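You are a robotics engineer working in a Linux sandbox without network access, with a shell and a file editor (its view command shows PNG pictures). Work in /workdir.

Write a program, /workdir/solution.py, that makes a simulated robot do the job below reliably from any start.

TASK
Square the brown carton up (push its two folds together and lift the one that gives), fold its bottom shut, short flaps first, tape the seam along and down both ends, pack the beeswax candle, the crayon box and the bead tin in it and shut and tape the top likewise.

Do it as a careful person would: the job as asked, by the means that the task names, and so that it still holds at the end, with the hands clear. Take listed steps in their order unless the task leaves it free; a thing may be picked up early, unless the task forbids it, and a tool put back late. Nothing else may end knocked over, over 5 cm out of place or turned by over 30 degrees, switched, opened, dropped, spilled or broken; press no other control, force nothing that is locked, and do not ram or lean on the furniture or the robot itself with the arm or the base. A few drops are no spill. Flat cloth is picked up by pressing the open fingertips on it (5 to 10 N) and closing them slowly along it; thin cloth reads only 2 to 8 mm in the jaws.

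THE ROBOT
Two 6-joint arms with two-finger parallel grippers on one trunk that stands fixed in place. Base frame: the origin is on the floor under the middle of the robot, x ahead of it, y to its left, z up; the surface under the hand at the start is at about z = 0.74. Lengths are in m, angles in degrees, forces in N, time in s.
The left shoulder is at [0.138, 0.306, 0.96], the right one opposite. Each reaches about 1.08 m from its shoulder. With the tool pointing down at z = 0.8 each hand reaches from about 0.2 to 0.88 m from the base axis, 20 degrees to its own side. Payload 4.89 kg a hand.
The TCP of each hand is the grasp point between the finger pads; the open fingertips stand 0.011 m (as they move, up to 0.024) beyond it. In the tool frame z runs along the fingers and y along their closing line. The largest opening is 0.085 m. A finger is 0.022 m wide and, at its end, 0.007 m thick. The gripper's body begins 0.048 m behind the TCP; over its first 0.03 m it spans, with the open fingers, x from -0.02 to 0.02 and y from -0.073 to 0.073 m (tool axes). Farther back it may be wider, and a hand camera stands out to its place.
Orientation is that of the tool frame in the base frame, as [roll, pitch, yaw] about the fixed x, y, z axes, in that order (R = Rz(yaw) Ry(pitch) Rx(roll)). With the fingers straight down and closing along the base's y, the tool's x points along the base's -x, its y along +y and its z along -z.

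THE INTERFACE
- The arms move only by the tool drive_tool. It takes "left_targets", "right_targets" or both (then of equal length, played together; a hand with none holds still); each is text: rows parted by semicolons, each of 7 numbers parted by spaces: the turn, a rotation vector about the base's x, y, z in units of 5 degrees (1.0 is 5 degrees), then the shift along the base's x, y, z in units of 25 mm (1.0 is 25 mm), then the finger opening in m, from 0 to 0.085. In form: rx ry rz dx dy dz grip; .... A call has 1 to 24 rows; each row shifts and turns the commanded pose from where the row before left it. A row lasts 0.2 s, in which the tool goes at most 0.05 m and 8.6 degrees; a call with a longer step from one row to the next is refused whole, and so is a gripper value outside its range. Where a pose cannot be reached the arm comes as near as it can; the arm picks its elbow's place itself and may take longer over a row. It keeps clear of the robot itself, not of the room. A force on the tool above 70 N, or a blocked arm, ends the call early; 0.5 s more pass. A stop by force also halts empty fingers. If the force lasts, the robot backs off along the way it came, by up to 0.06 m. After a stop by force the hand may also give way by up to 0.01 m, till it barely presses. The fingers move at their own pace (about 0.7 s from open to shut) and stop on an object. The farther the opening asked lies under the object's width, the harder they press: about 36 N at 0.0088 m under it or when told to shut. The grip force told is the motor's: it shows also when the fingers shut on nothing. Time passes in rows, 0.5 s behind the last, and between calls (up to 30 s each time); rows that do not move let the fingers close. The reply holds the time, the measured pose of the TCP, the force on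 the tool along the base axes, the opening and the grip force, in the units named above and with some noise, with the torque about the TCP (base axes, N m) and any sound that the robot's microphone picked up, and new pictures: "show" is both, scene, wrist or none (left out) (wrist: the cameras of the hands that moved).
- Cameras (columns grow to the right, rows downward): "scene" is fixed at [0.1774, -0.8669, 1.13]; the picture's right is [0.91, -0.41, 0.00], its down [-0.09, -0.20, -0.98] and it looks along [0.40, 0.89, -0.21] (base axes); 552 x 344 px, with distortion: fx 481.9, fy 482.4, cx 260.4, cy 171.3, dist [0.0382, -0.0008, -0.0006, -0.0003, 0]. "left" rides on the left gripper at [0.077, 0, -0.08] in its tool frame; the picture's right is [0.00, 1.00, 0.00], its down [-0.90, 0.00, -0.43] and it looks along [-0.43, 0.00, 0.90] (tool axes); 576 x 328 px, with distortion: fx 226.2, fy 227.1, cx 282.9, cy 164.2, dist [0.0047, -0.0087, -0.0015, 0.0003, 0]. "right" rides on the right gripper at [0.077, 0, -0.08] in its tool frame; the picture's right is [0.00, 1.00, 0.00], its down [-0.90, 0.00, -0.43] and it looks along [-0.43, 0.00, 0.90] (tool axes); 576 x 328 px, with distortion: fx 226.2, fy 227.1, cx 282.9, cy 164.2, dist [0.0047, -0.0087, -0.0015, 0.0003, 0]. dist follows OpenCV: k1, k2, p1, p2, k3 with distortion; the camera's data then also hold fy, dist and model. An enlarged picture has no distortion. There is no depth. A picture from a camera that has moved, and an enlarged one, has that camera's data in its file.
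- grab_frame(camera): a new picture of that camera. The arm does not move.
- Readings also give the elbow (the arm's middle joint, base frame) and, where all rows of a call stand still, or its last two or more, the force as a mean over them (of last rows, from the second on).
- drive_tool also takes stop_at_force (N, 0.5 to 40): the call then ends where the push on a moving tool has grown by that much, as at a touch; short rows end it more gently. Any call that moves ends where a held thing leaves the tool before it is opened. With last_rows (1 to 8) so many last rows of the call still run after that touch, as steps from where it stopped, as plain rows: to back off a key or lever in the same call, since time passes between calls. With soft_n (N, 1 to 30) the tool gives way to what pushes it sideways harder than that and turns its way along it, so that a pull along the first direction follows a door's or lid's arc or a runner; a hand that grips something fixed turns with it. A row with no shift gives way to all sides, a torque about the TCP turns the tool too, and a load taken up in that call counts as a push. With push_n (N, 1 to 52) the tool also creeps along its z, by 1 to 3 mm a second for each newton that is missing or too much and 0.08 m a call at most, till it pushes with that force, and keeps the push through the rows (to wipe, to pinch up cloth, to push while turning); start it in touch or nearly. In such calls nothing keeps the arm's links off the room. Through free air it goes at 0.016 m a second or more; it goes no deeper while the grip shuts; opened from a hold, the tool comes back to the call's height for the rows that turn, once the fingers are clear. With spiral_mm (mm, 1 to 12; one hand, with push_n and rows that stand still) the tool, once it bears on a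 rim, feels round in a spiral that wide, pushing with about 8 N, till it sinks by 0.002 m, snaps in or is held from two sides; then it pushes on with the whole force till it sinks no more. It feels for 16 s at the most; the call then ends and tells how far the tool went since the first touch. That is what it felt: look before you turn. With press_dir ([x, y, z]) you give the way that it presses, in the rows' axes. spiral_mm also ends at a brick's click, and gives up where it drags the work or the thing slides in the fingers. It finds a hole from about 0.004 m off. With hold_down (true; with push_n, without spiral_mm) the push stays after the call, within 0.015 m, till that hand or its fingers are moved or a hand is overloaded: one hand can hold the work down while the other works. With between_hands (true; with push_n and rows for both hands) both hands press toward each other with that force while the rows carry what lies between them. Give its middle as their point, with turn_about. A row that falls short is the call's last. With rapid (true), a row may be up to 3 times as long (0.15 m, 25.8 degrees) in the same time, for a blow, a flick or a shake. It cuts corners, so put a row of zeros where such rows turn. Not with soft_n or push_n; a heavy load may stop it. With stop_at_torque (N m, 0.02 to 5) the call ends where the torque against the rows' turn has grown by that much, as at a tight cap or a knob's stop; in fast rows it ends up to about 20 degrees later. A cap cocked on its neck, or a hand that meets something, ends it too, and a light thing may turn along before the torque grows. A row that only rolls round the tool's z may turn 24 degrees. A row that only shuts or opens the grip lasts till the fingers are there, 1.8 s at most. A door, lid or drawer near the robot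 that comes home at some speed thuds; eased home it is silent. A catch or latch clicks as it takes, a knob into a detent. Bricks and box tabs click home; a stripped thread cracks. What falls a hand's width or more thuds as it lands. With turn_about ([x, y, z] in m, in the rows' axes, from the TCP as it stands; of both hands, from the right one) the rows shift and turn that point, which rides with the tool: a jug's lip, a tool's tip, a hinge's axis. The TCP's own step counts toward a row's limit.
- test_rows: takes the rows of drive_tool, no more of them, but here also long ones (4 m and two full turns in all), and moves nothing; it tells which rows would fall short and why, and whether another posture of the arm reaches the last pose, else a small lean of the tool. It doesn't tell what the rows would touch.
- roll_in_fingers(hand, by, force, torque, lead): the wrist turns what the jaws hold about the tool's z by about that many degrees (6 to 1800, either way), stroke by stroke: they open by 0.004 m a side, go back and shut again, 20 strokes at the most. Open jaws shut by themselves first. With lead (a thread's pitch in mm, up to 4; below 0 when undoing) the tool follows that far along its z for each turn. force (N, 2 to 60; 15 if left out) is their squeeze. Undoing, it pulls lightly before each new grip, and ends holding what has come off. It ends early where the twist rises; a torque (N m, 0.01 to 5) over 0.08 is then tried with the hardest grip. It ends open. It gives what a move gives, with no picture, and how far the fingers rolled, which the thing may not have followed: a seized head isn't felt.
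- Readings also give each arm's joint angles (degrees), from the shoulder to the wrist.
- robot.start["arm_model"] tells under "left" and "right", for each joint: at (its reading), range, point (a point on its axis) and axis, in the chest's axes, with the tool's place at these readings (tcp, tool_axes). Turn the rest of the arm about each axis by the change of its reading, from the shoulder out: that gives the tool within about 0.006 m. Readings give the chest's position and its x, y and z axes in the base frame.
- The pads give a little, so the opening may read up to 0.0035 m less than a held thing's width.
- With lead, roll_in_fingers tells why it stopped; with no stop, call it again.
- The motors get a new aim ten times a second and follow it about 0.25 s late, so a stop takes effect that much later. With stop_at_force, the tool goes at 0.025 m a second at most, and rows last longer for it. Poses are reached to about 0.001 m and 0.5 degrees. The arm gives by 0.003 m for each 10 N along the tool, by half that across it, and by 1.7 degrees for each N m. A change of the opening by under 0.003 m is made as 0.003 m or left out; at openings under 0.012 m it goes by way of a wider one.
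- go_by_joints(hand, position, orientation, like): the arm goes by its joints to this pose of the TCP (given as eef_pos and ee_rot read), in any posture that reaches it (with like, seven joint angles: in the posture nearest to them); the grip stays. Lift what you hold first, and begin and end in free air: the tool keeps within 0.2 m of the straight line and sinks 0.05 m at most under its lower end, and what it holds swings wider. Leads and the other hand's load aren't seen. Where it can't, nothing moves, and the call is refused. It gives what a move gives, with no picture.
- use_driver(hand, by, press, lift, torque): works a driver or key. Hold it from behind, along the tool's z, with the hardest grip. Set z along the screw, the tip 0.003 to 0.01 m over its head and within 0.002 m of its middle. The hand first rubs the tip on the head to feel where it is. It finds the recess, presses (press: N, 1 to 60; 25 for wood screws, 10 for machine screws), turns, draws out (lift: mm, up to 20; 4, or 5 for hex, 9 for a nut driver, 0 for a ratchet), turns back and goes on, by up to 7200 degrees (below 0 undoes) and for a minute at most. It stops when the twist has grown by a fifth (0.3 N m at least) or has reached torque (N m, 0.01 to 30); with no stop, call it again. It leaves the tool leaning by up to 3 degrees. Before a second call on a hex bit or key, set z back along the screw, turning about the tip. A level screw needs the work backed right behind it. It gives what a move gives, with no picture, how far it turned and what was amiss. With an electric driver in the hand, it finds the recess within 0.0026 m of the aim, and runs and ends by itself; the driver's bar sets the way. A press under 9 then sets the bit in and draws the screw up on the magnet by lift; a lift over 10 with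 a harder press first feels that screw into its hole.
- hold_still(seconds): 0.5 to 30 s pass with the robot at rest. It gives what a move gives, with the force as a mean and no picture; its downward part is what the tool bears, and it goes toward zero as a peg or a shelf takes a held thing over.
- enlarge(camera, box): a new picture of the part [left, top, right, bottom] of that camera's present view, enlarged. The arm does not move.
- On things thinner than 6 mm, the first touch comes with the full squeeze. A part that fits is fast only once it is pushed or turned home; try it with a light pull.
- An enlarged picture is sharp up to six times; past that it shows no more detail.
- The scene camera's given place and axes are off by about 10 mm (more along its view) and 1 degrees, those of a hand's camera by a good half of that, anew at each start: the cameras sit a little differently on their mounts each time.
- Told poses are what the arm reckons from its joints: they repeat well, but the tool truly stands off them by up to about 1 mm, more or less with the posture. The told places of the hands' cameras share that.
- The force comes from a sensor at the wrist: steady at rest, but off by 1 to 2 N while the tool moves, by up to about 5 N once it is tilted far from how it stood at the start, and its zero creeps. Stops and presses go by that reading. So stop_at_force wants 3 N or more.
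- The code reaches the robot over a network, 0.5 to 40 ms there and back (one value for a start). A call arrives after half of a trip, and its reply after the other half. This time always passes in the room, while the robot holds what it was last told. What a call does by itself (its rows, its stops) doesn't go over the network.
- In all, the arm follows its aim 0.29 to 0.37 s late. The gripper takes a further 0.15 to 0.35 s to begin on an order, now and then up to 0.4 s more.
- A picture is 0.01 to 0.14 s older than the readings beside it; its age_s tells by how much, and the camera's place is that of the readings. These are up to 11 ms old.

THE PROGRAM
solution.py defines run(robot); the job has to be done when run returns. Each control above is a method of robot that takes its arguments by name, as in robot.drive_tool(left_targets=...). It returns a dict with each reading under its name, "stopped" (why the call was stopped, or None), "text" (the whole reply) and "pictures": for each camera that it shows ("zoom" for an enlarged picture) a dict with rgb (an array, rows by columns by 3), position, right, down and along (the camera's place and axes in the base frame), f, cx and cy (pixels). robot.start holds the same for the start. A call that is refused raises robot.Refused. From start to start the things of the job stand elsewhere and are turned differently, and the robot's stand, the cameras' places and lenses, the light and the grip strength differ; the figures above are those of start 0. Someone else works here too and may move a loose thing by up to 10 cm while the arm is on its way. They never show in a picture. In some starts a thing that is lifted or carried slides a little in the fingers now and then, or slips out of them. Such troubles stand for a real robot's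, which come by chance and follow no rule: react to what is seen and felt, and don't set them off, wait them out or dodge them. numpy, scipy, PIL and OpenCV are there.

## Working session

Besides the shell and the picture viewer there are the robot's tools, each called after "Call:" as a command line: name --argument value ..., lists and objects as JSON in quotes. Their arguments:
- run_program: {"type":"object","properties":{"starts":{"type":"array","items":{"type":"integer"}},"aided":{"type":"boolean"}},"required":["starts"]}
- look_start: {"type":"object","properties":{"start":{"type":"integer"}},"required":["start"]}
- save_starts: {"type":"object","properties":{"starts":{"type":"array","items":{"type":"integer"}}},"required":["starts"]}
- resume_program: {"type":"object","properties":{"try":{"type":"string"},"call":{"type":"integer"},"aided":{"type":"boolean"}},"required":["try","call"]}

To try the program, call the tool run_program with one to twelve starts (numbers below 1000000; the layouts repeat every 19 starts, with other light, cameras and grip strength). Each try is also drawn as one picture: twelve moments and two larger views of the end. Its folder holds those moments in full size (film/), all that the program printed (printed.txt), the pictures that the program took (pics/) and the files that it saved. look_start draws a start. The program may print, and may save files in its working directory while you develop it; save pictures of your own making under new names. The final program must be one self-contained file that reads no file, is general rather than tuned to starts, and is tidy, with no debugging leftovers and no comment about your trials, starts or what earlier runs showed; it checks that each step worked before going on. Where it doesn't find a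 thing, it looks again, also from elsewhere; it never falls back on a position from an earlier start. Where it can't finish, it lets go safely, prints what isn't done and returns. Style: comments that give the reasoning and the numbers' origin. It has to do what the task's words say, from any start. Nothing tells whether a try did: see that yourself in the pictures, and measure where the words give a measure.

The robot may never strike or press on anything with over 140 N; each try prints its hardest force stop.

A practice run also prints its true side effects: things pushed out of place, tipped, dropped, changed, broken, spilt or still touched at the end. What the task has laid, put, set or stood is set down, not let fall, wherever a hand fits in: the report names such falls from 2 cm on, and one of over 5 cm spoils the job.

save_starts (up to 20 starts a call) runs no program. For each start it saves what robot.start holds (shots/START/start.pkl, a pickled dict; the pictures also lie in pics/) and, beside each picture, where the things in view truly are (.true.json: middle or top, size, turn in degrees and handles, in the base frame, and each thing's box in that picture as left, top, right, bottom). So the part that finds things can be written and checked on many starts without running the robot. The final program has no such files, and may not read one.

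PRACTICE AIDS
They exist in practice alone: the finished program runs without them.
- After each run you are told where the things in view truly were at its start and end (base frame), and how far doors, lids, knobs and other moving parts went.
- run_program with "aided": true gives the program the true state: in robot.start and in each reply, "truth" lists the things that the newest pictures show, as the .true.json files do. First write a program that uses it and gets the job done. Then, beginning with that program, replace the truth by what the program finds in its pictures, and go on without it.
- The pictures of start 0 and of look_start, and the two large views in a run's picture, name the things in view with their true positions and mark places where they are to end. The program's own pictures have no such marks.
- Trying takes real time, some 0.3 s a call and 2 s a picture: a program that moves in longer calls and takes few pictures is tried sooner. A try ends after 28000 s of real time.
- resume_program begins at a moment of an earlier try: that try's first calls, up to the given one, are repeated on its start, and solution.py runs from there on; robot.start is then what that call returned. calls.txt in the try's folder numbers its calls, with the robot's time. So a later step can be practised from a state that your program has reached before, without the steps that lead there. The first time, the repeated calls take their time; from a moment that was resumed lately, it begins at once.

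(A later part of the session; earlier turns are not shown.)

Call:
run_program --starts '[19,20,21,23,24,25,26,28]' --aided true

```text
start 19: the program ran to its end; ended at 16 s after 14 calls; force stops 0; side effects: none; picture: runs/034_start19/film.png
truly, at the start (base frame, m): brown carton middle [0.681, 0.166, 0.742], turned -95.0 degrees; beeswax candle middle [0.693, 0.388, 0.765], turned -3.0 degrees; brown carton inside top [0.636, 0.169, 0.818], turned -95.0 degrees; crayon box middle [0.697, 0.475, 0.763], turned -3.0 degrees; bead tin middle [0.701, 0.563, 0.763], turned -3.0 degrees; brown carton back bottom flap middle [0.58, 0.024, 0.751], turned to 0.0 degrees (shut 90.0, open 0.0); brown carton right bottom flap middle [0.581, -0.012, 0.744], turned to -0.0 degrees (shut 90.0, open 0.0); brown carton back wall middle [0.668, 0.016, 0.751], turned to 178.0 degrees (shut 90.0, open 0.0); brown carton right wall middle [0.666, -0.019, 0.744], turned to 2.0 degrees (shut 90.0, open 0.0); red project board middle [0.697, 0.475, 0.744], turned -3.0 degrees; brown carton right top flap middle [0.75, -0.026, 0.744], turned to -0.0 degrees (shut 90.0, open 0.0); brown carton back top flap middle [0.757, 0.009, 0.751], turned to 0.0 degrees (shut 90.0, open 0.0); blue tape gun middle [0.707, -0.202, 0.769], turned -1.0 degrees; brown carton front bottom flap middle [0.592, 0.173, 0.742], turned to 0.0 degrees (shut 90.0, open 0.0); brown carton left bottom flap middle [0.599, 0.208, 0.748], turned to 0.0 degrees (shut 90.0, open 0.0); brown carton left wall middle [0.684, 0.201, 0.748], turned to 2.0 degrees (shut 90.0, open 0.0)
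truly, at the end (base frame, m): beeswax candle middle [0.693, 0.388, 0.765], turned -3.0 degrees; brown carton inside top [0.636, 0.169, 0.818], turned -95.0 degrees; crayon box middle [0.697, 0.475, 0.763], turned -3.0 degrees; bead tin middle [0.701, 0.563, 0.763], turned -3.0 degrees; blue tape gun middle [0.707, -0.202, 0.769], turned -1.0 degrees; brown carton back wall middle [0.668, 0.016, 0.751], turned to 178.0 degrees (shut 90.0, open 0.0); brown carton back bottom flap middle [0.58, 0.024, 0.751], turned to 0.0 degrees (shut 90.0, open 0.0); brown carton right wall middle [0.666, -0.019, 0.744], turned to 2.0 degrees (shut 90.0, open 0.0); brown carton left wall middle [0.684, 0.201, 0.748], turned to 2.0 degrees (shut 90.0, open 0.0); brown carton back top flap middle [0.757, 0.009, 0.751], turned to 0.0 degrees (shut 90.0, open 0.0); brown carton front bottom flap middle [0.592, 0.173, 0.742], turned to 0.0 degrees (shut 90.0, open 0.0); brown carton left bottom flap middle [0.599, 0.208, 0.748], turned to 0.0 degrees (shut 90.0, open 0.0); brown carton right top flap middle [0.75, -0.026, 0.744], turned to -0.0 degrees (shut 90.0, open 0.0); brown carton right bottom flap middle [0.581, -0.012, 0.744], turned to -0.0 degrees (shut 90.0, open 0.0); brown carton front top flap middle [0.769, 0.158, 0.742], turned to 0.0 degrees (shut 90.0, open 0.0); brown carton left top flap middle [0.768, 0.194, 0.748], turned to 0.0 degrees (shut 90.0, open 0.0)
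truly, parts that move: brown carton back bottom flap turns from 90 (shut) to 0 (open) degrees: 0 at the start, 0 to 0 on the way, 0 at the end; brown carton right bottom flap turns from 90 (shut) to 0 (open) degrees: -0 at the start, -0 to -0 on the way, -0 at the end; brown carton back wall turns from 90 (shut) to 0 (open) degrees: 178 at the start, 178 to 178 on the way, 178 at the end; brown carton right wall turns from 90 (shut) to 0 (open) degrees: 2 at the start, 2 to 2 on the way, 2 at the end; brown carton right top flap turns from 90 (shut) to 0 (open) degrees: -0 at the start, -0 to -0 on the way, -0 at the end; brown carton back top flap turns from 90 (shut) to 0 (open) degrees: 0 at the start, 0 to 0 on the way, 0 at the end; brown carton front bottom flap turns from 90 (shut) to 0 (open) degrees: 0 at the start, 0 to 0 on the way, 0 at the end; brown carton left bottom flap turns from 90 (shut) to 0 (open) degrees: 0 at the start, 0 to 0 on the way, 0 at the end

start 20: the program ran to its end; ended at 16 s after 14 calls; force stops 0; side effects: none; picture: runs/034_start20/film.png
truly, at the start (base frame, m): brown carton middle [0.643, 0.218, 0.742], turned -104.0 degrees; beeswax candle middle [0.634, 0.462, 0.765], turned -80.0 degrees; brown carton inside top [0.6, 0.229, 0.818], turned -104.0 degrees; crayon box middle [0.721, 0.477, 0.763], turned -80.0 degrees; bead tin middle [0.808, 0.492, 0.763], turned -80.0 degrees; brown carton back bottom flap middle [0.522, 0.093, 0.751], turned to 0.0 degrees (shut 90.0, open 0.0); brown carton right bottom flap middle [0.517, 0.058, 0.744], turned to -0.0 degrees (shut 90.0, open 0.0); brown carton back wall middle [0.608, 0.072, 0.751], turned to 178.0 degrees (shut 90.0, open 0.0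); brown carton front bottom flap middle [0.557, 0.239, 0.742], turned to 0.1 degrees (shut 90.0, open 0.0); brown carton back top flap middle [0.694, 0.052, 0.751], turned to 0.0 degrees (shut 90.0, open 0.0); red project board middle [0.721, 0.477, 0.744], turned -80.0 degrees; brown carton left bottom flap middle [0.569, 0.272, 0.748], turned to 0.0 degrees (shut 90.0, open 0.0); brown carton left wall middle [0.651, 0.252, 0.748], turned to 2.0 degrees (shut 90.0, open 0.0); blue tape gun middle [0.645, -0.188, 0.769], turned -8.0 degrees
truly, at the end (base frame, m): brown carton middle [0.643, 0.218, 0.742], turned -104.0 degrees; beeswax candle middle [0.634, 0.462, 0.765], turned -80.0 degrees; brown carton inside top [0.6, 0.229, 0.818], turned -104.0 degrees; crayon box middle [0.721, 0.477, 0.763], turned -80.0 degrees; bead tin middle [0.808, 0.492, 0.763], turned -80.0 degrees; blue tape gun middle [0.645, -0.188, 0.769], turned -8.0 degrees; brown carton back wall middle [0.608, 0.072, 0.751], turned to 178.0 degrees (shut 90.0, open 0.0); brown carton back bottom flap middle [0.522, 0.093, 0.751], turned to 0.0 degrees (shut 90.0, open 0.0); brown carton right wall middle [0.6, 0.038, 0.744], turned to 2.0 degrees (shut 90.0, open 0.0); brown carton front bottom flap middle [0.557, 0.239, 0.742], turned to 0.1 degrees (shut 90.0, open 0.0); brown carton left wall middle [0.651, 0.252, 0.748], turned to 2.0 degrees (shut 90.0, open 0.0); brown carton right bottom flap middle [0.517, 0.058, 0.744], turned to -0.0 degrees (shut 90.0, open 0.0); brown carton left bottom flap middle [0.569, 0.272, 0.748], turned to 0.0 degrees (shut 90.0, open 0.0); brown carton back top flap middle [0.694, 0.052, 0.751], turned to 0.0 degrees (shut 90.0, open 0.0); brown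 carton front top flap middle [0.729, 0.197, 0.742], turned to 0.1 degrees (shut 90.0, open 0.0); brown carton right top flap middle [0.682, 0.018, 0.744], turned to -0.0 degrees (shut 90.0, open 0.0)
truly, parts that move: brown carton back bottom flap turns from 90 (shut) to 0 (open) degrees: 0 at the start, 0 to 0 on the way, 0 at the end; brown carton right bottom flap turns from 90 (shut) to 0 (open) degrees: -0 at the start, -0 to -0 on the way, -0 at the end; brown carton back wall turns from 90 (shut) to 0 (open) degrees: 178 at the start, 178 to 178 on the way, 178 at the end; brown carton front bottom flap turns from 90 (shut) to 0 (open) degrees: 0.1 at the start, 0.1 to 0.1 on the way, 0.1 at the end; brown carton back top flap turns from 90 (shut) to 0 (open) degrees: 0 at the start, 0 to 0 on the way, 0 at the end; brown carton left bottom flap turns from 90 (shut) to 0 (open) degrees: 0 at the start, 0 to 0 on the way, 0 at the end; brown carton left wall turns from 90 (shut) to 0 (open) degrees: 2 at the start, 2 to 2 on the way, 2 at the end; brown carton left top flap turns from 90 (shut) to 0 (open) degrees: 0 at the start, 0 to 0 on the way, 0 at the end

start 21: the program ran to its end; ended at 17 s after 14 calls; force stops 0; side effects: none; picture: runs/034_start21/film.png
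truly, at the start (base frame, m): brown carton middle [0.644, 0.095, 0.742], turned -68.0 degrees; beeswax candle middle [0.725, 0.379, 0.765], turned 108.0 degrees; brown carton inside top [0.603, 0.078, 0.818], turned -68.0 degrees; crayon box middle [0.641, 0.352, 0.763], turned 108.0 degrees; bead tin middle [0.557, 0.324, 0.763], turned 108.0 degrees; red project board middle [0.641, 0.352, 0.744], turned 108.0 degrees; brown carton back bottom flap middle [0.619, -0.078, 0.751], turned to 0.0 degrees (shut 90.0, open 0.0); brown carton right bottom flap middle [0.636, -0.109, 0.744], turned to -0.0 degrees (shut 90.0, open 0.0); brown carton front bottom flap middle [0.562, 0.061, 0.742], turned to 0.0 degrees (shut 90.0, open 0.0); brown carton back wall middle [0.701, -0.044, 0.751], turned to 178.0 degrees (shut 90.0, open 0.0); brown carton left bottom flap middle [0.552, 0.095, 0.748], turned to 0.0 degrees (shut 90.0, open 0.0); blue tape gun middle [0.654, -0.254, 0.769], turned 0.0 degrees; brown carton left wall middle [0.631, 0.127, 0.748], turned to 2.0 degrees (shut 90.0, open 0.0); brown carton back top flap middle [0.784, -0.01, 0.751], turned to 0.0 degrees (shut 90.0, open 0.0); brown carton left top flap middle [0.71, 0.16, 0.748], turned to 0.0 degrees (shut 90.0, open 0.0); brown carton front top flap middle [0.727, 0.129, 0.742], turned to 0.0 degrees (shut 90.0, open 0.0)
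truly, at the end (base frame, m): beeswax candle middle [0.725, 0.379, 0.765], turned 108.0 degrees; brown carton inside top [0.603, 0.078, 0.818], turned -68.0 degrees; crayon box middle [0.641, 0.352, 0.763], turned 108.0 degrees; bead tin middle [0.557, 0.324, 0.763], turned 108.0 degrees; blue tape gun middle [0.654, -0.254, 0.769], turned 0.0 degrees; brown carton right bottom flap middle [0.636, -0.109, 0.744], turned to -0.0 degrees (shut 90.0, open 0.0); brown carton back wall middle [0.701, -0.044, 0.751], turned to 178.0 degrees (shut 90.0, open 0.0); brown carton back bottom flap middle [0.619, -0.078, 0.751], turned to 0.0 degrees (shut 90.0, open 0.0); brown carton left wall middle [0.631, 0.127, 0.748], turned to 2.0 degrees (shut 90.0, open 0.0); brown carton front bottom flap middle [0.562, 0.061, 0.742], turned to 0.0 degrees (shut 90.0, open 0.0); brown carton left bottom flap middle [0.552, 0.095, 0.748], turned to 0.0 degrees (shut 90.0, open 0.0); brown carton back top flap middle [0.784, -0.01, 0.751], turned to 0.0 degrees (shut 90.0, open 0.0); brown carton front top flap middle [0.727, 0.129, 0.742], turned to 0.0 degrees (shut 90.0, open 0.0); brown carton left top flap middle [0.71, 0.16, 0.748], turned to 0.0 degrees (shut 90.0, open 0.0); pink t-shirt middle [0.811, -0.457, 0.772], its own corners (two of the hem, then the upper outer ends) [[0.709, -0.484, 0.742], [0.798, -0.499, 0.741], [0.884, -0.529, 0.743], [0.773, -0.364, 0.741]], the middle of its top edge [0.907, -0.423, 0.749], 23% lying open; leaflet middle [0.995, 0.095, 0.873], turned -102.0 degrees
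truly, parts that move: brown carton back bottom flap turns from 90 (shut) to 0 (open) degrees: 0 at the start, 0 to 0 on the way, 0 at the end; brown carton right bottom flap turns from 90 (shut) to 0 (open) degrees: -0 at the start, -0 to -0 on the way, -0 at the end; brown carton front bottom flap turns from 90 (shut) to 0 (open) degrees: 0 at the start, 0 to 0 on the way, 0 at the end; brown carton back wall turns from 90 (shut) to 0 (open) degrees: 178 at the start, 178 to 178 on the way, 178 at the end; brown carton left bottom flap turns from 90 (shut) to 0 (open) degrees: 0 at the start, 0 to 0 on the way, 0 at the end; brown carton left wall turns from 90 (shut) to 0 (open) degrees: 2 at the start, 2 to 2 on the way, 2 at the end; brown carton back top flap turns from 90 (shut) to 0 (open) degrees: 0 at the start, 0 to 0 on the way, 0 at the end; brown carton left top flap turns from 90 (shut) to 0 (open) degrees: 0 at the start, 0 to 0 on the way, 0 at the end

start 23: the program ran to its end; ended at 17 s after 14 calls; force stops 0; side effects: none; picture: runs/034_start23/film.png
truly, at the start (base frame, m): brown carton middle [0.709, 0.089, 0.742], turned -104.0 degrees; beeswax candle middle [0.56, 0.315, 0.765], turned -50.0 degrees; brown carton inside top [0.666, 0.1, 0.818], turned -104.0 degrees; crayon box middle [0.627, 0.371, 0.763], turned -50.0 degrees; bead tin middle [0.695, 0.428, 0.763], turned -50.0 degrees; brown carton back bottom flap middle [0.585, -0.034, 0.751], turned to 0.0 degrees (shut 90.0, open 0.0); brown carton back wall middle [0.671, -0.056, 0.751], turned to 178.0 degrees (shut 90.0, open 0.0); red project board middle [0.627, 0.371, 0.744], turned -50.0 degrees; brown carton back top flap middle [0.758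, -0.079, 0.751], turned to 0.0 degrees (shut 90.0, open 0.0); brown carton front bottom flap middle [0.623, 0.111, 0.742], turned to 0.0 degrees (shut 90.0, open 0.0); blue tape gun middle [0.677, -0.279, 0.769], turned 0.0 degrees; brown carton left bottom flap middle [0.635, 0.144, 0.748], turned to 0.0 degrees (shut 90.0, open 0.0); brown carton left wall middle [0.717, 0.123, 0.748], turned to 2.0 degrees (shut 90.0, open 0.0); brown carton front top flap middle [0.795, 0.067, 0.742], turned to 0.0 degrees (shut 90.0, open 0.0); brown carton left top flap middle [0.8, 0.102, 0.748], turned to 0.0 degrees (shut 90.0, open 0.0)
truly, at the end (base frame, m): brown carton middle [0.709, 0.089, 0.742], turned -104.0 degrees; beeswax candle middle [0.56, 0.315, 0.765], turned -50.0 degrees; brown carton inside top [0.666, 0.1, 0.818], turned -104.0 degrees; crayon box middle [0.627, 0.371, 0.763], turned -50.0 degrees; bead tin middle [0.695, 0.428, 0.763], turned -50.0 degrees; blue tape gun middle [0.677, -0.279, 0.769], turned 0.0 degrees; brown carton back wall middle [0.671, -0.056, 0.751], turned to 178.0 degrees (shut 90.0, open 0.0); brown carton back bottom flap middle [0.585, -0.034, 0.751], turned to 0.0 degrees (shut 90.0, open 0.0); brown carton right wall middle [0.663, -0.091, 0.744], turned to 2.0 degrees (shut 90.0, open 0.0); brown carton left wall middle [0.717, 0.123, 0.748], turned to 2.0 degrees (shut 90.0, open 0.0); brown carton back top flap middle [0.758, -0.079, 0.751], turned to 0.0 degrees (shut 90.0, open 0.0); brown carton front bottom flap middle [0.623, 0.111, 0.742], turned to 0.0 degrees (shut 90.0, open 0.0); brown carton right bottom flap middle [0.58, -0.069, 0.744], turned to -0.0 degrees (shut 90.0, open 0.0); brown carton left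 bottom flap middle [0.635, 0.144, 0.748], turned to 0.0 degrees (shut 90.0, open 0.0); brown carton right top flap middle [0.745, -0.112, 0.744], turned to -0.0 degrees (shut 90.0, open 0.0); brown carton front top flap middle [0.795, 0.067, 0.742], turned to 0.0 degrees (shut 90.0, open 0.0)
truly, parts that move: brown carton back bottom flap turns from 90 (shut) to 0 (open) degrees: 0 at the start, 0 to 0 on the way, 0 at the end; brown carton back wall turns from 90 (shut) to 0 (open) degrees: 178 at the start, 178 to 178 on the way, 178 at the end; brown carton back top flap turns from 90 (shut) to 0 (open) degrees: 0 at the start, 0 to 0 on the way, 0 at the end; brown carton front bottom flap turns from 90 (shut) to 0 (open) degrees: 0 at the start, 0 to 0 on the way, 0 at the end; brown carton left bottom flap turns from 90 (shut) to 0 (open) degrees: 0 at the start, 0 to 0 on the way, 0 at the end; brown carton left wall turns from 90 (shut) to 0 (open) degrees: 2 at the start, 2 to 2 on the way, 2 at the end; brown carton front top flap turns from 90 (shut) to 0 (open) degrees: 0 at the start, 0 to 0 on the way, 0 at the end; brown carton left top flap turns from 90 (shut) to 0 (open) degrees: 0 at the start, 0 to 0 on the way, 0 at the end

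start 24: the program ran to its end; ended at 17 s after 14 calls; force stops 0; side effects: none; picture: runs/034_start24/film.png
truly, at the start (base frame, m): brown carton middle [0.655, 0.106, 0.742], turned -67.0 degrees; beeswax candle middle [0.698, 0.321, 0.765], turned 14.0 degrees; brown carton inside top [0.614, 0.089, 0.818], turned -67.0 degrees; crayon box middle [0.677, 0.406, 0.763], turned 14.0 degrees; bead tin middle [0.657, 0.492, 0.763], turned 14.0 degrees; brown carton back bottom flap middle [0.632, -0.066, 0.751], turned to 0.0 degrees (shut 90.0, open 0.0); brown carton front bottom flap middle [0.573, 0.072, 0.742], turned to 0.0 degrees (shut 90.0, open 0.0); red project board middle [0.677, 0.406, 0.744], turned 14.0 degrees; brown carton left bottom flap middle [0.563, 0.105, 0.748], turned to 0.0 degrees (shut 90.0, open 0.0); brown carton right bottom flap middle [0.649, -0.097, 0.744], turned to -0.0 degrees (shut 90.0, open 0.0); brown carton back wall middle [0.714, -0.031, 0.751], turned to 178.0 degrees (shut 90.0, open 0.0); brown carton left wall middle [0.641, 0.139, 0.748], turned to 2.0 degrees (shut 90.0, open 0.0); brown carton right wall middle [0.728, -0.064, 0.744], turned to 2.0 degrees (shut 90.0, open 0.0); brown carton back top flap middle [0.795, 0.003, 0.751], turned to 0.0 degrees (shut 90.0, open 0.0); brown carton front top flap middle [0.737, 0.141, 0.742], turned to 0.0 degrees (shut 90.0, open 0.0); brown carton left top flap middle [0.719, 0.172, 0.748], turned to 0.0 degrees (shut 90.0, open 0.0)
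truly, at the end (base frame, m): beeswax candle middle [0.698, 0.321, 0.765], turned 14.0 degrees; brown carton inside top [0.614, 0.089, 0.818], turned -67.0 degrees; crayon box middle [0.677, 0.406, 0.763], turned 14.0 degrees; bead tin middle [0.657, 0.492, 0.763], turned 14.0 degrees; blue tape gun middle [0.662, -0.264, 0.769], turned 5.0 degrees; brown carton back wall middle [0.714, -0.031, 0.751], turned to 178.0 degrees (shut 90.0, open 0.0); brown carton back bottom flap middle [0.632, -0.066, 0.751], turned to 0.0 degrees (shut 90.0, open 0.0); brown carton right bottom flap middle [0.649, -0.097, 0.744], turned to -0.0 degrees (shut 90.0, open 0.0); brown carton left wall middle [0.641, 0.139, 0.748], turned to 2.0 degrees (shut 90.0, open 0.0); brown carton right wall middle [0.728, -0.064, 0.744], turned to 2.0 degrees (shut 90.0, open 0.0); brown carton front bottom flap middle [0.573, 0.072, 0.742], turned to 0.0 degrees (shut 90.0, open 0.0); brown carton back top flap middle [0.795, 0.003, 0.751], turned to 0.0 degrees (shut 90.0, open 0.0); brown carton left bottom flap middle [0.563, 0.105, 0.748], turned to 0.0 degrees (shut 90.0, open 0.0); brown carton front top flap middle [0.737, 0.141, 0.742], turned to 0.0 degrees (shut 90.0, open 0.0); brown carton left top flap middle [0.719, 0.172, 0.748], turned to 0.0 degrees (shut 90.0, open 0.0); pink t-shirt middle [0.861, -0.457, 0.772], its own corners (two of the hem, then the upper outer ends) [[0.759, -0.484, 0.742], [0.848, -0.499, 0.741], [0.934, -0.529, 0.743], [0.823, -0.364, 0.741]], the middle of its top edge [0.957, -0.423, 0.749], 23% lying open
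truly, parts that move: brown carton back bottom flap turns from 90 (shut) to 0 (open) degrees: 0 at the start, 0 to 0 on the way, 0 at the end; brown carton front bottom flap turns from 90 (shut) to 0 (open) degrees: 0 at the start, 0 to 0 on the way, 0 at the end; brown carton left bottom flap turns from 90 (shut) to 0 (open) degrees: 0 at the start, 0 to 0 on the way, 0 at the end; brown carton right bottom flap turns from 90 (shut) to 0 (open) degrees: -0 at the start, -0 to -0 on the way, -0 at the end; brown carton back wall turns from 90 (shut) to 0 (open) degrees: 178 at the start, 178 to 178 on the way, 178 at the end; brown carton left wall turns from 90 (shut) to 0 (open) degrees: 2 at the start, 2 to 2 on the way, 2 at the end; brown carton right wall turns from 90 (shut) to 0 (open) degrees: 2 at the start, 2 to 2 on the way, 2 at the end; brown carton back top flap turns from 90 (shut) to 0 (open) degrees: 0 at the start, 0 to 0 on the way, 0 at the end

start 25: the program ran to its end; ended at 17 s after 14 calls; force stops 0; side effects: none; picture: runs/034_start25/film.png
truly, at the start (base frame, m): brown carton middle [0.537, 0.183, 0.742], turned -69.0 degrees; beeswax candle middle [0.616, 0.494, 0.765], turned 119.0 degrees; brown carton inside top [0.496, 0.166, 0.818], turned -69.0 degrees; crayon box middle [0.539, 0.451, 0.763], turned 119.0 degrees; bead tin middle [0.462, 0.408, 0.763], turned 119.0 degrees; brown carton back bottom flap middle [0.509, 0.011, 0.751], turned to 0.0 degrees (shut 90.0, open 0.0); brown carton right bottom flap middle [0.526, -0.021, 0.744], turned to -0.0 degrees (shut 90.0, open 0.0); brown carton back wall middle [0.592, 0.043, 0.751], turned to 178.0 degrees (shut 90.0, open 0.0); brown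 carton front bottom flap middle [0.455, 0.15, 0.742], turned to 0.0 degrees (shut 90.0, open 0.0); brown carton left bottom flap middle [0.445, 0.185, 0.748], turned to 0.0 degrees (shut 90.0, open 0.0); brown carton right wall middle [0.605, 0.01, 0.744], turned to 2.0 degrees (shut 90.0, open 0.0); brown carton left wall middle [0.525, 0.215, 0.748], turned to 2.0 degrees (shut 90.0, open 0.0); brown carton back top flap middle [0.675, 0.075, 0.751], turned to 0.0 degrees (shut 90.0, open 0.0); brown carton right top flap middle [0.684, 0.041, 0.744], turned to -0.0 degrees (shut 90.0, open 0.0); brown carton front top flap middle [0.62, 0.215, 0.742], turned to 0.0 degrees (shut 90.0, open 0.0); red project board middle [0.539, 0.451, 0.744], turned 119.0 degrees
truly, at the end (base frame, m): beeswax candle middle [0.616, 0.494, 0.765], turned 119.0 degrees; brown carton inside top [0.496, 0.166, 0.818], turned -69.0 degrees; crayon box middle [0.539, 0.451, 0.763], turned 119.0 degrees; bead tin middle [0.462, 0.408, 0.763], turned 119.0 degrees; blue tape gun middle [0.516, -0.201, 0.769], turned -10.0 degrees; brown carton back wall middle [0.592, 0.043, 0.751], turned to 178.0 degrees (shut 90.0, open 0.0); brown carton right bottom flap middle [0.526, -0.021, 0.744], turned to -0.0 degrees (shut 90.0, open 0.0); brown carton left wall middle [0.525, 0.215, 0.748], turned to 2.0 degrees (shut 90.0, open 0.0); brown carton back bottom flap middle [0.509, 0.011, 0.751], turned to 0.0 degrees (shut 90.0, open 0.0); brown carton front bottom flap middle [0.455, 0.15, 0.742], turned to 0.0 degrees (shut 90.0, open 0.0); brown carton left bottom flap middle [0.445, 0.185, 0.748], turned to 0.0 degrees (shut 90.0, open 0.0); brown carton back top flap middle [0.675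, 0.075, 0.751], turned to 0.0 degrees (shut 90.0, open 0.0); brown carton right wall middle [0.605, 0.01, 0.744], turned to 2.0 degrees (shut 90.0, open 0.0); brown carton front top flap middle [0.62, 0.215, 0.742], turned to 0.0 degrees (shut 90.0, open 0.0); brown carton left top flap middle [0.604, 0.246, 0.748], turned to 0.0 degrees (shut 90.0, open 0.0); brown carton right top flap middle [0.684, 0.041, 0.744], turned to -0.0 degrees (shut 90.0, open 0.0)
truly, parts that move: brown carton back bottom flap turns from 90 (shut) to 0 (open) degrees: 0 at the start, 0 to 0 on the way, 0 at the end; brown carton right bottom flap turns from 90 (shut) to 0 (open) degrees: -0 at the start, -0 to -0 on the way, -0 at the end; brown carton back wall turns from 90 (shut) to 0 (open) degrees: 178 at the start, 178 to 178 on the way, 178 at the end; brown carton front bottom flap turns from 90 (shut) to 0 (open) degrees: 0 at the start, 0 to 0 on the way, 0 at the end; brown carton left bottom flap turns from 90 (shut) to 0 (open) degrees: 0 at the start, 0 to 0 on the way, 0 at the end; brown carton right wall turns from 90 (shut) to 0 (open) degrees: 2 at the start, 2 to 2 on the way, 2 at the end; brown carton left wall turns from 90 (shut) to 0 (open) degrees: 2 at the start, 2 to 2 on the way, 2 at the end; brown carton back top flap turns from 90 (shut) to 0 (open) degrees: 0 at the start, 0 to 0 on the way, 0 at the end

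start 26: the program ran to its end; ended at 16 s after 14 calls; force stops 0; side effects: none; picture: runs/034_start26/film.png
truly, at the start (base frame, m): brown carton middle [0.632, 0.119, 0.742], turned -79.0 degrees; beeswax candle middle [0.785, 0.408, 0.765], turned 88.0 degrees; brown carton inside top [0.588, 0.111, 0.818], turned -79.0 degrees; crayon box middle [0.697, 0.412, 0.763], turned 88.0 degrees; bead tin middle [0.609, 0.415, 0.763], turned 88.0 degrees; brown carton back bottom flap middle [0.572, -0.044, 0.751], turned to 0.0 degrees (shut 90.0, open 0.0); brown carton right bottom flap middle [0.583, -0.078, 0.744], turned to -0.0 degrees (shut 90.0, open 0.0); brown carton back wall middle [0.66, -0.028, 0.751], turned to 178.0 degrees (shut 90.0, open 0.0); brown carton front bottom flap middle [0.544, 0.103, 0.742], turned to 0.0 degrees (shut 90.0, open 0.0); brown carton left bottom flap middle [0.542, 0.138, 0.748], turned to 0.0 degrees (shut 90.0, open 0.0); red project board middle [0.697, 0.412, 0.744], turned 88.0 degrees; brown carton left wall middle [0.625, 0.154, 0.748], turned to 2.0 degrees (shut 90.0, open 0.0); brown carton back top flap middle [0.747, -0.011, 0.751], turned to 0.0 degrees (shut 90.0, open 0.0); brown carton front top flap middle [0.719, 0.136, 0.742], turned to 0.0 degrees (shut 90.0, open 0.0); brown carton left top flap middle [0.709, 0.17, 0.748], turned to 0.0 degrees (shut 90.0, open 0.0); blue tape gun middle [0.624, -0.254, 0.769], turned -7.0 degrees
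truly, at the end (base frame, m): brown carton middle [0.632, 0.119, 0.742], turned -79.0 degrees; beeswax candle middle [0.785, 0.408, 0.765], turned 88.0 degrees; brown carton inside top [0.588, 0.111, 0.818], turned -79.0 degrees; crayon box middle [0.697, 0.412, 0.763], turned 88.0 degrees; bead tin middle [0.609, 0.415, 0.763], turned 88.0 degrees; blue tape gun middle [0.624, -0.254, 0.769], turned -7.0 degrees; brown carton back wall middle [0.66, -0.028, 0.751], turned to 178.0 degrees (shut 90.0, open 0.0); brown carton back bottom flap middle [0.572, -0.044, 0.751], turned to 0.0 degrees (shut 90.0, open 0.0); brown carton right bottom flap middle [0.583, -0.078, 0.744], turned to -0.0 degrees (shut 90.0, open 0.0); brown carton left wall middle [0.625, 0.154, 0.748], turned to 2.0 degrees (shut 90.0, open 0.0); brown carton front bottom flap middle [0.544, 0.103, 0.742], turned to 0.0 degrees (shut 90.0, open 0.0); brown carton right wall middle [0.666, -0.062, 0.744], turned to 2.0 degrees (shut 90.0, open 0.0); brown carton left bottom flap middle [0.542, 0.138, 0.748], turned to 0.0 degrees (shut 90.0, open 0.0); brown carton back top flap middle [0.747, -0.011, 0.751], turned to 0.0 degrees (shut 90.0, open 0.0); brown carton front top flap middle [0.719, 0.136, 0.742], turned to 0.0 degrees (shut 90.0, open 0.0); brown carton left top flap middle [0.709, 0.17, 0.748], turned to 0.0 degrees (shut 90.0, open 0.0)
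truly, parts that move: brown carton back bottom flap turns from 90 (shut) to 0 (open) degrees: 0 at the start, 0 to 0 on the way, 0 at the end; brown carton right bottom flap turns from 90 (shut) to 0 (open) degrees: -0 at the start, -0 to -0 on the way, -0 at the end; brown carton back wall turns from 90 (shut) to 0 (open) degrees: 178 at the start, 178 to 178 on the way, 178 at the end; brown carton front bottom flap turns from 90 (shut) to 0 (open) degrees: 0 at the start, 0 to 0 on the way, 0 at the end; brown carton left bottom flap turns from 90 (shut) to 0 (open) degrees: 0 at the start, 0 to 0 on the way, 0 at the end; brown carton left wall turns from 90 (shut) to 0 (open) degrees: 2 at the start, 2 to 2 on the way, 2 at the end; brown carton back top flap turns from 90 (shut) to 0 (open) degrees: 0 at the start, 0 to 0 on the way, 0 at the end; brown carton front top flap turns from 90 (shut) to 0 (open) degrees: 0 at the start, 0 to 0 on the way, 0 at the end

start 28: the program ran to its end; ended at 16 s after 14 calls; force stops 0; side effects: none; picture: runs/034_start28/film.png
truly, at the start (base frame, m): brown carton middle [0.719, 0.153, 0.742], turned -91.0 degrees; beeswax candle middle [0.693, 0.521, 0.765], turned -160.0 degrees; brown carton inside top [0.674, 0.153, 0.818], turned -91.0 degrees; crayon box middle [0.723, 0.438, 0.763], turned -160.0 degrees; bead tin middle [0.753, 0.355, 0.763], turned -160.0 degrees; brown carton back bottom flap middle [0.628, 0.004, 0.751], turned to 0.0 degrees (shut 90.0, open 0.0); brown carton right bottom flap middle [0.631, -0.031, 0.744], turned to -0.0 degrees (shut 90.0, open 0.0); brown carton back wall middle [0.717, 0.003, 0.751], turned to 178.0 degrees (shut 90.0, open 0.0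); brown carton right wall middle [0.716, -0.032, 0.744], turned to 2.0 degrees (shut 90.0, open 0.0); red project board middle [0.723, 0.438, 0.744], turned -160.0 degrees; brown carton front bottom flap middle [0.63, 0.154, 0.742], turned to 0.0 degrees (shut 90.0, open 0.0); brown carton left bottom flap middle [0.634, 0.189, 0.748], turned to 0.0 degrees (shut 90.0, open 0.0); brown carton back top flap middle [0.806, 0.002, 0.751], turned to 0.0 degrees (shut 90.0, open 0.0); brown carton right top flap middle [0.801, -0.033, 0.744], turned to -0.0 degrees (shut 90.0, open 0.0); blue tape gun middle [0.725, -0.229, 0.769], turned -1.0 degrees; brown carton left wall middle [0.719, 0.188, 0.748], turned to 2.0 degrees (shut 90.0, open 0.0)
truly, at the end (base frame, m): beeswax candle middle [0.693, 0.521, 0.765], turned -160.0 degrees; brown carton inside top [0.674, 0.153, 0.818], turned -91.0 degrees; crayon box middle [0.723, 0.438, 0.763], turned -160.0 degrees; bead tin middle [0.753, 0.355, 0.763], turned -160.0 degrees; blue tape gun middle [0.725, -0.229, 0.769], turned -1.0 degrees; brown carton back wall middle [0.717, 0.003, 0.751], turned to 178.0 degrees (shut 90.0, open 0.0); brown carton back bottom flap middle [0.628, 0.004, 0.751], turned to 0.0 degrees (shut 90.0, open 0.0); brown carton left wall middle [0.719, 0.188, 0.748], turned to 2.0 degrees (shut 90.0, open 0.0); brown carton front bottom flap middle [0.63, 0.154, 0.742], turned to 0.0 degrees (shut 90.0, open 0.0); brown carton right wall middle [0.716, -0.032, 0.744], turned to 2.0 degrees (shut 90.0, open 0.0); brown carton back top flap middle [0.806, 0.002, 0.751], turned to 0.0 degrees (shut 90.0, open 0.0); brown carton left bottom flap middle [0.634, 0.189, 0.748], turned to 0.0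 degrees (shut 90.0, open 0.0); brown carton right bottom flap middle [0.631, -0.031, 0.744], turned to -0.0 degrees (shut 90.0, open 0.0); brown carton front top flap middle [0.808, 0.152, 0.742], turned to 0.0 degrees (shut 90.0, open 0.0); brown carton left top flap middle [0.804, 0.187, 0.748], turned to 0.0 degrees (shut 90.0, open 0.0); brown carton right top flap middle [0.801, -0.033, 0.744], turned to -0.0 degrees (shut 90.0, open 0.0)
truly, parts that move: brown carton back bottom flap turns from 90 (shut) to 0 (open) degrees: 0 at the start, 0 to 0 on the way, 0 at the end; brown carton right bottom flap turns from 90 (shut) to 0 (open) degrees: -0 at the start, -0 to -0 on the way, -0 at the end; brown carton back wall turns from 90 (shut) to 0 (open) degrees: 178 at the start, 178 to 178 on the way, 178 at the end; brown carton right wall turns from 90 (shut) to 0 (open) degrees: 2 at the start, 2 to 2 on the way, 2 at the end; brown carton front bottom flap turns from 90 (shut) to 0 (open) degrees: 0 at the start, 0 to 0 on the way, 0 at the end; brown carton left bottom flap turns from 90 (shut) to 0 (open) degrees: 0 at the start, 0 to 0 on the way, 0 at the end; brown carton back top flap turns from 90 (shut) to 0 (open) degrees: 0 at the start, 0 to 0 on the way, 0 at the end; brown carton right top flap turns from 90 (shut) to 0 (open) degrees: -0 at the start, -0 to -0 on the way, -0 at the end
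```

```bash
cd /workdir; cat runs/034*/printed.txt | cut -c1-200
```

```text
(no output)
```

```bash
cd /workdir && ls && ls src dev runs && cat mk.sh
```

```text
__pycache__
dev
gam.py
m.png
m_right.png
m_scene.png
mk.sh
mont.py
pics
runs
shots
solution.py
src
start0
summ.py
dev:
ba.py
e1.py
e10.py
e11.py
e12.py
e13.py
e14.py
e15.py
e16.py
e17.py
e18.py
e19.py
e2.py
e20.py
e3.py
e4.py
e5.py
e6.py
e7.py
e8.py
e9.py
hook.py
k1.py
kin.py
lib0.py
lib1.py
plans.py
t_start.py
t_vis.py
vis.py

runs:
002_start3
003_start0
004_start14
005_start14
006_start14
007_start14
008_start14
009_start14
010_start14
011_start14
012_start14
013_start14
014_start14
015_start14
016_start14
017_start14
018_start14
019_start14
020_start14
021_start14
022_start14
023_start14
024_start14
025_start14
026_start14
027_start14
028_start14
029_start14
030_start14
031_start14
032_start6
032_start8
033_start12
033_start13
033_start2
033_start3
033_start6
033_start8
034_start19
034_start20
034_start21
034_start23
034_start24
034_start25
034_start26
034_start28

src:
a_geom.py
b_arm.py
c_vision.py
d_things.py
e_look.py
#!/bin/bash
cd /workdir; cat src/*.py "$@" > solution.py; python -m py_compile solution.py
```

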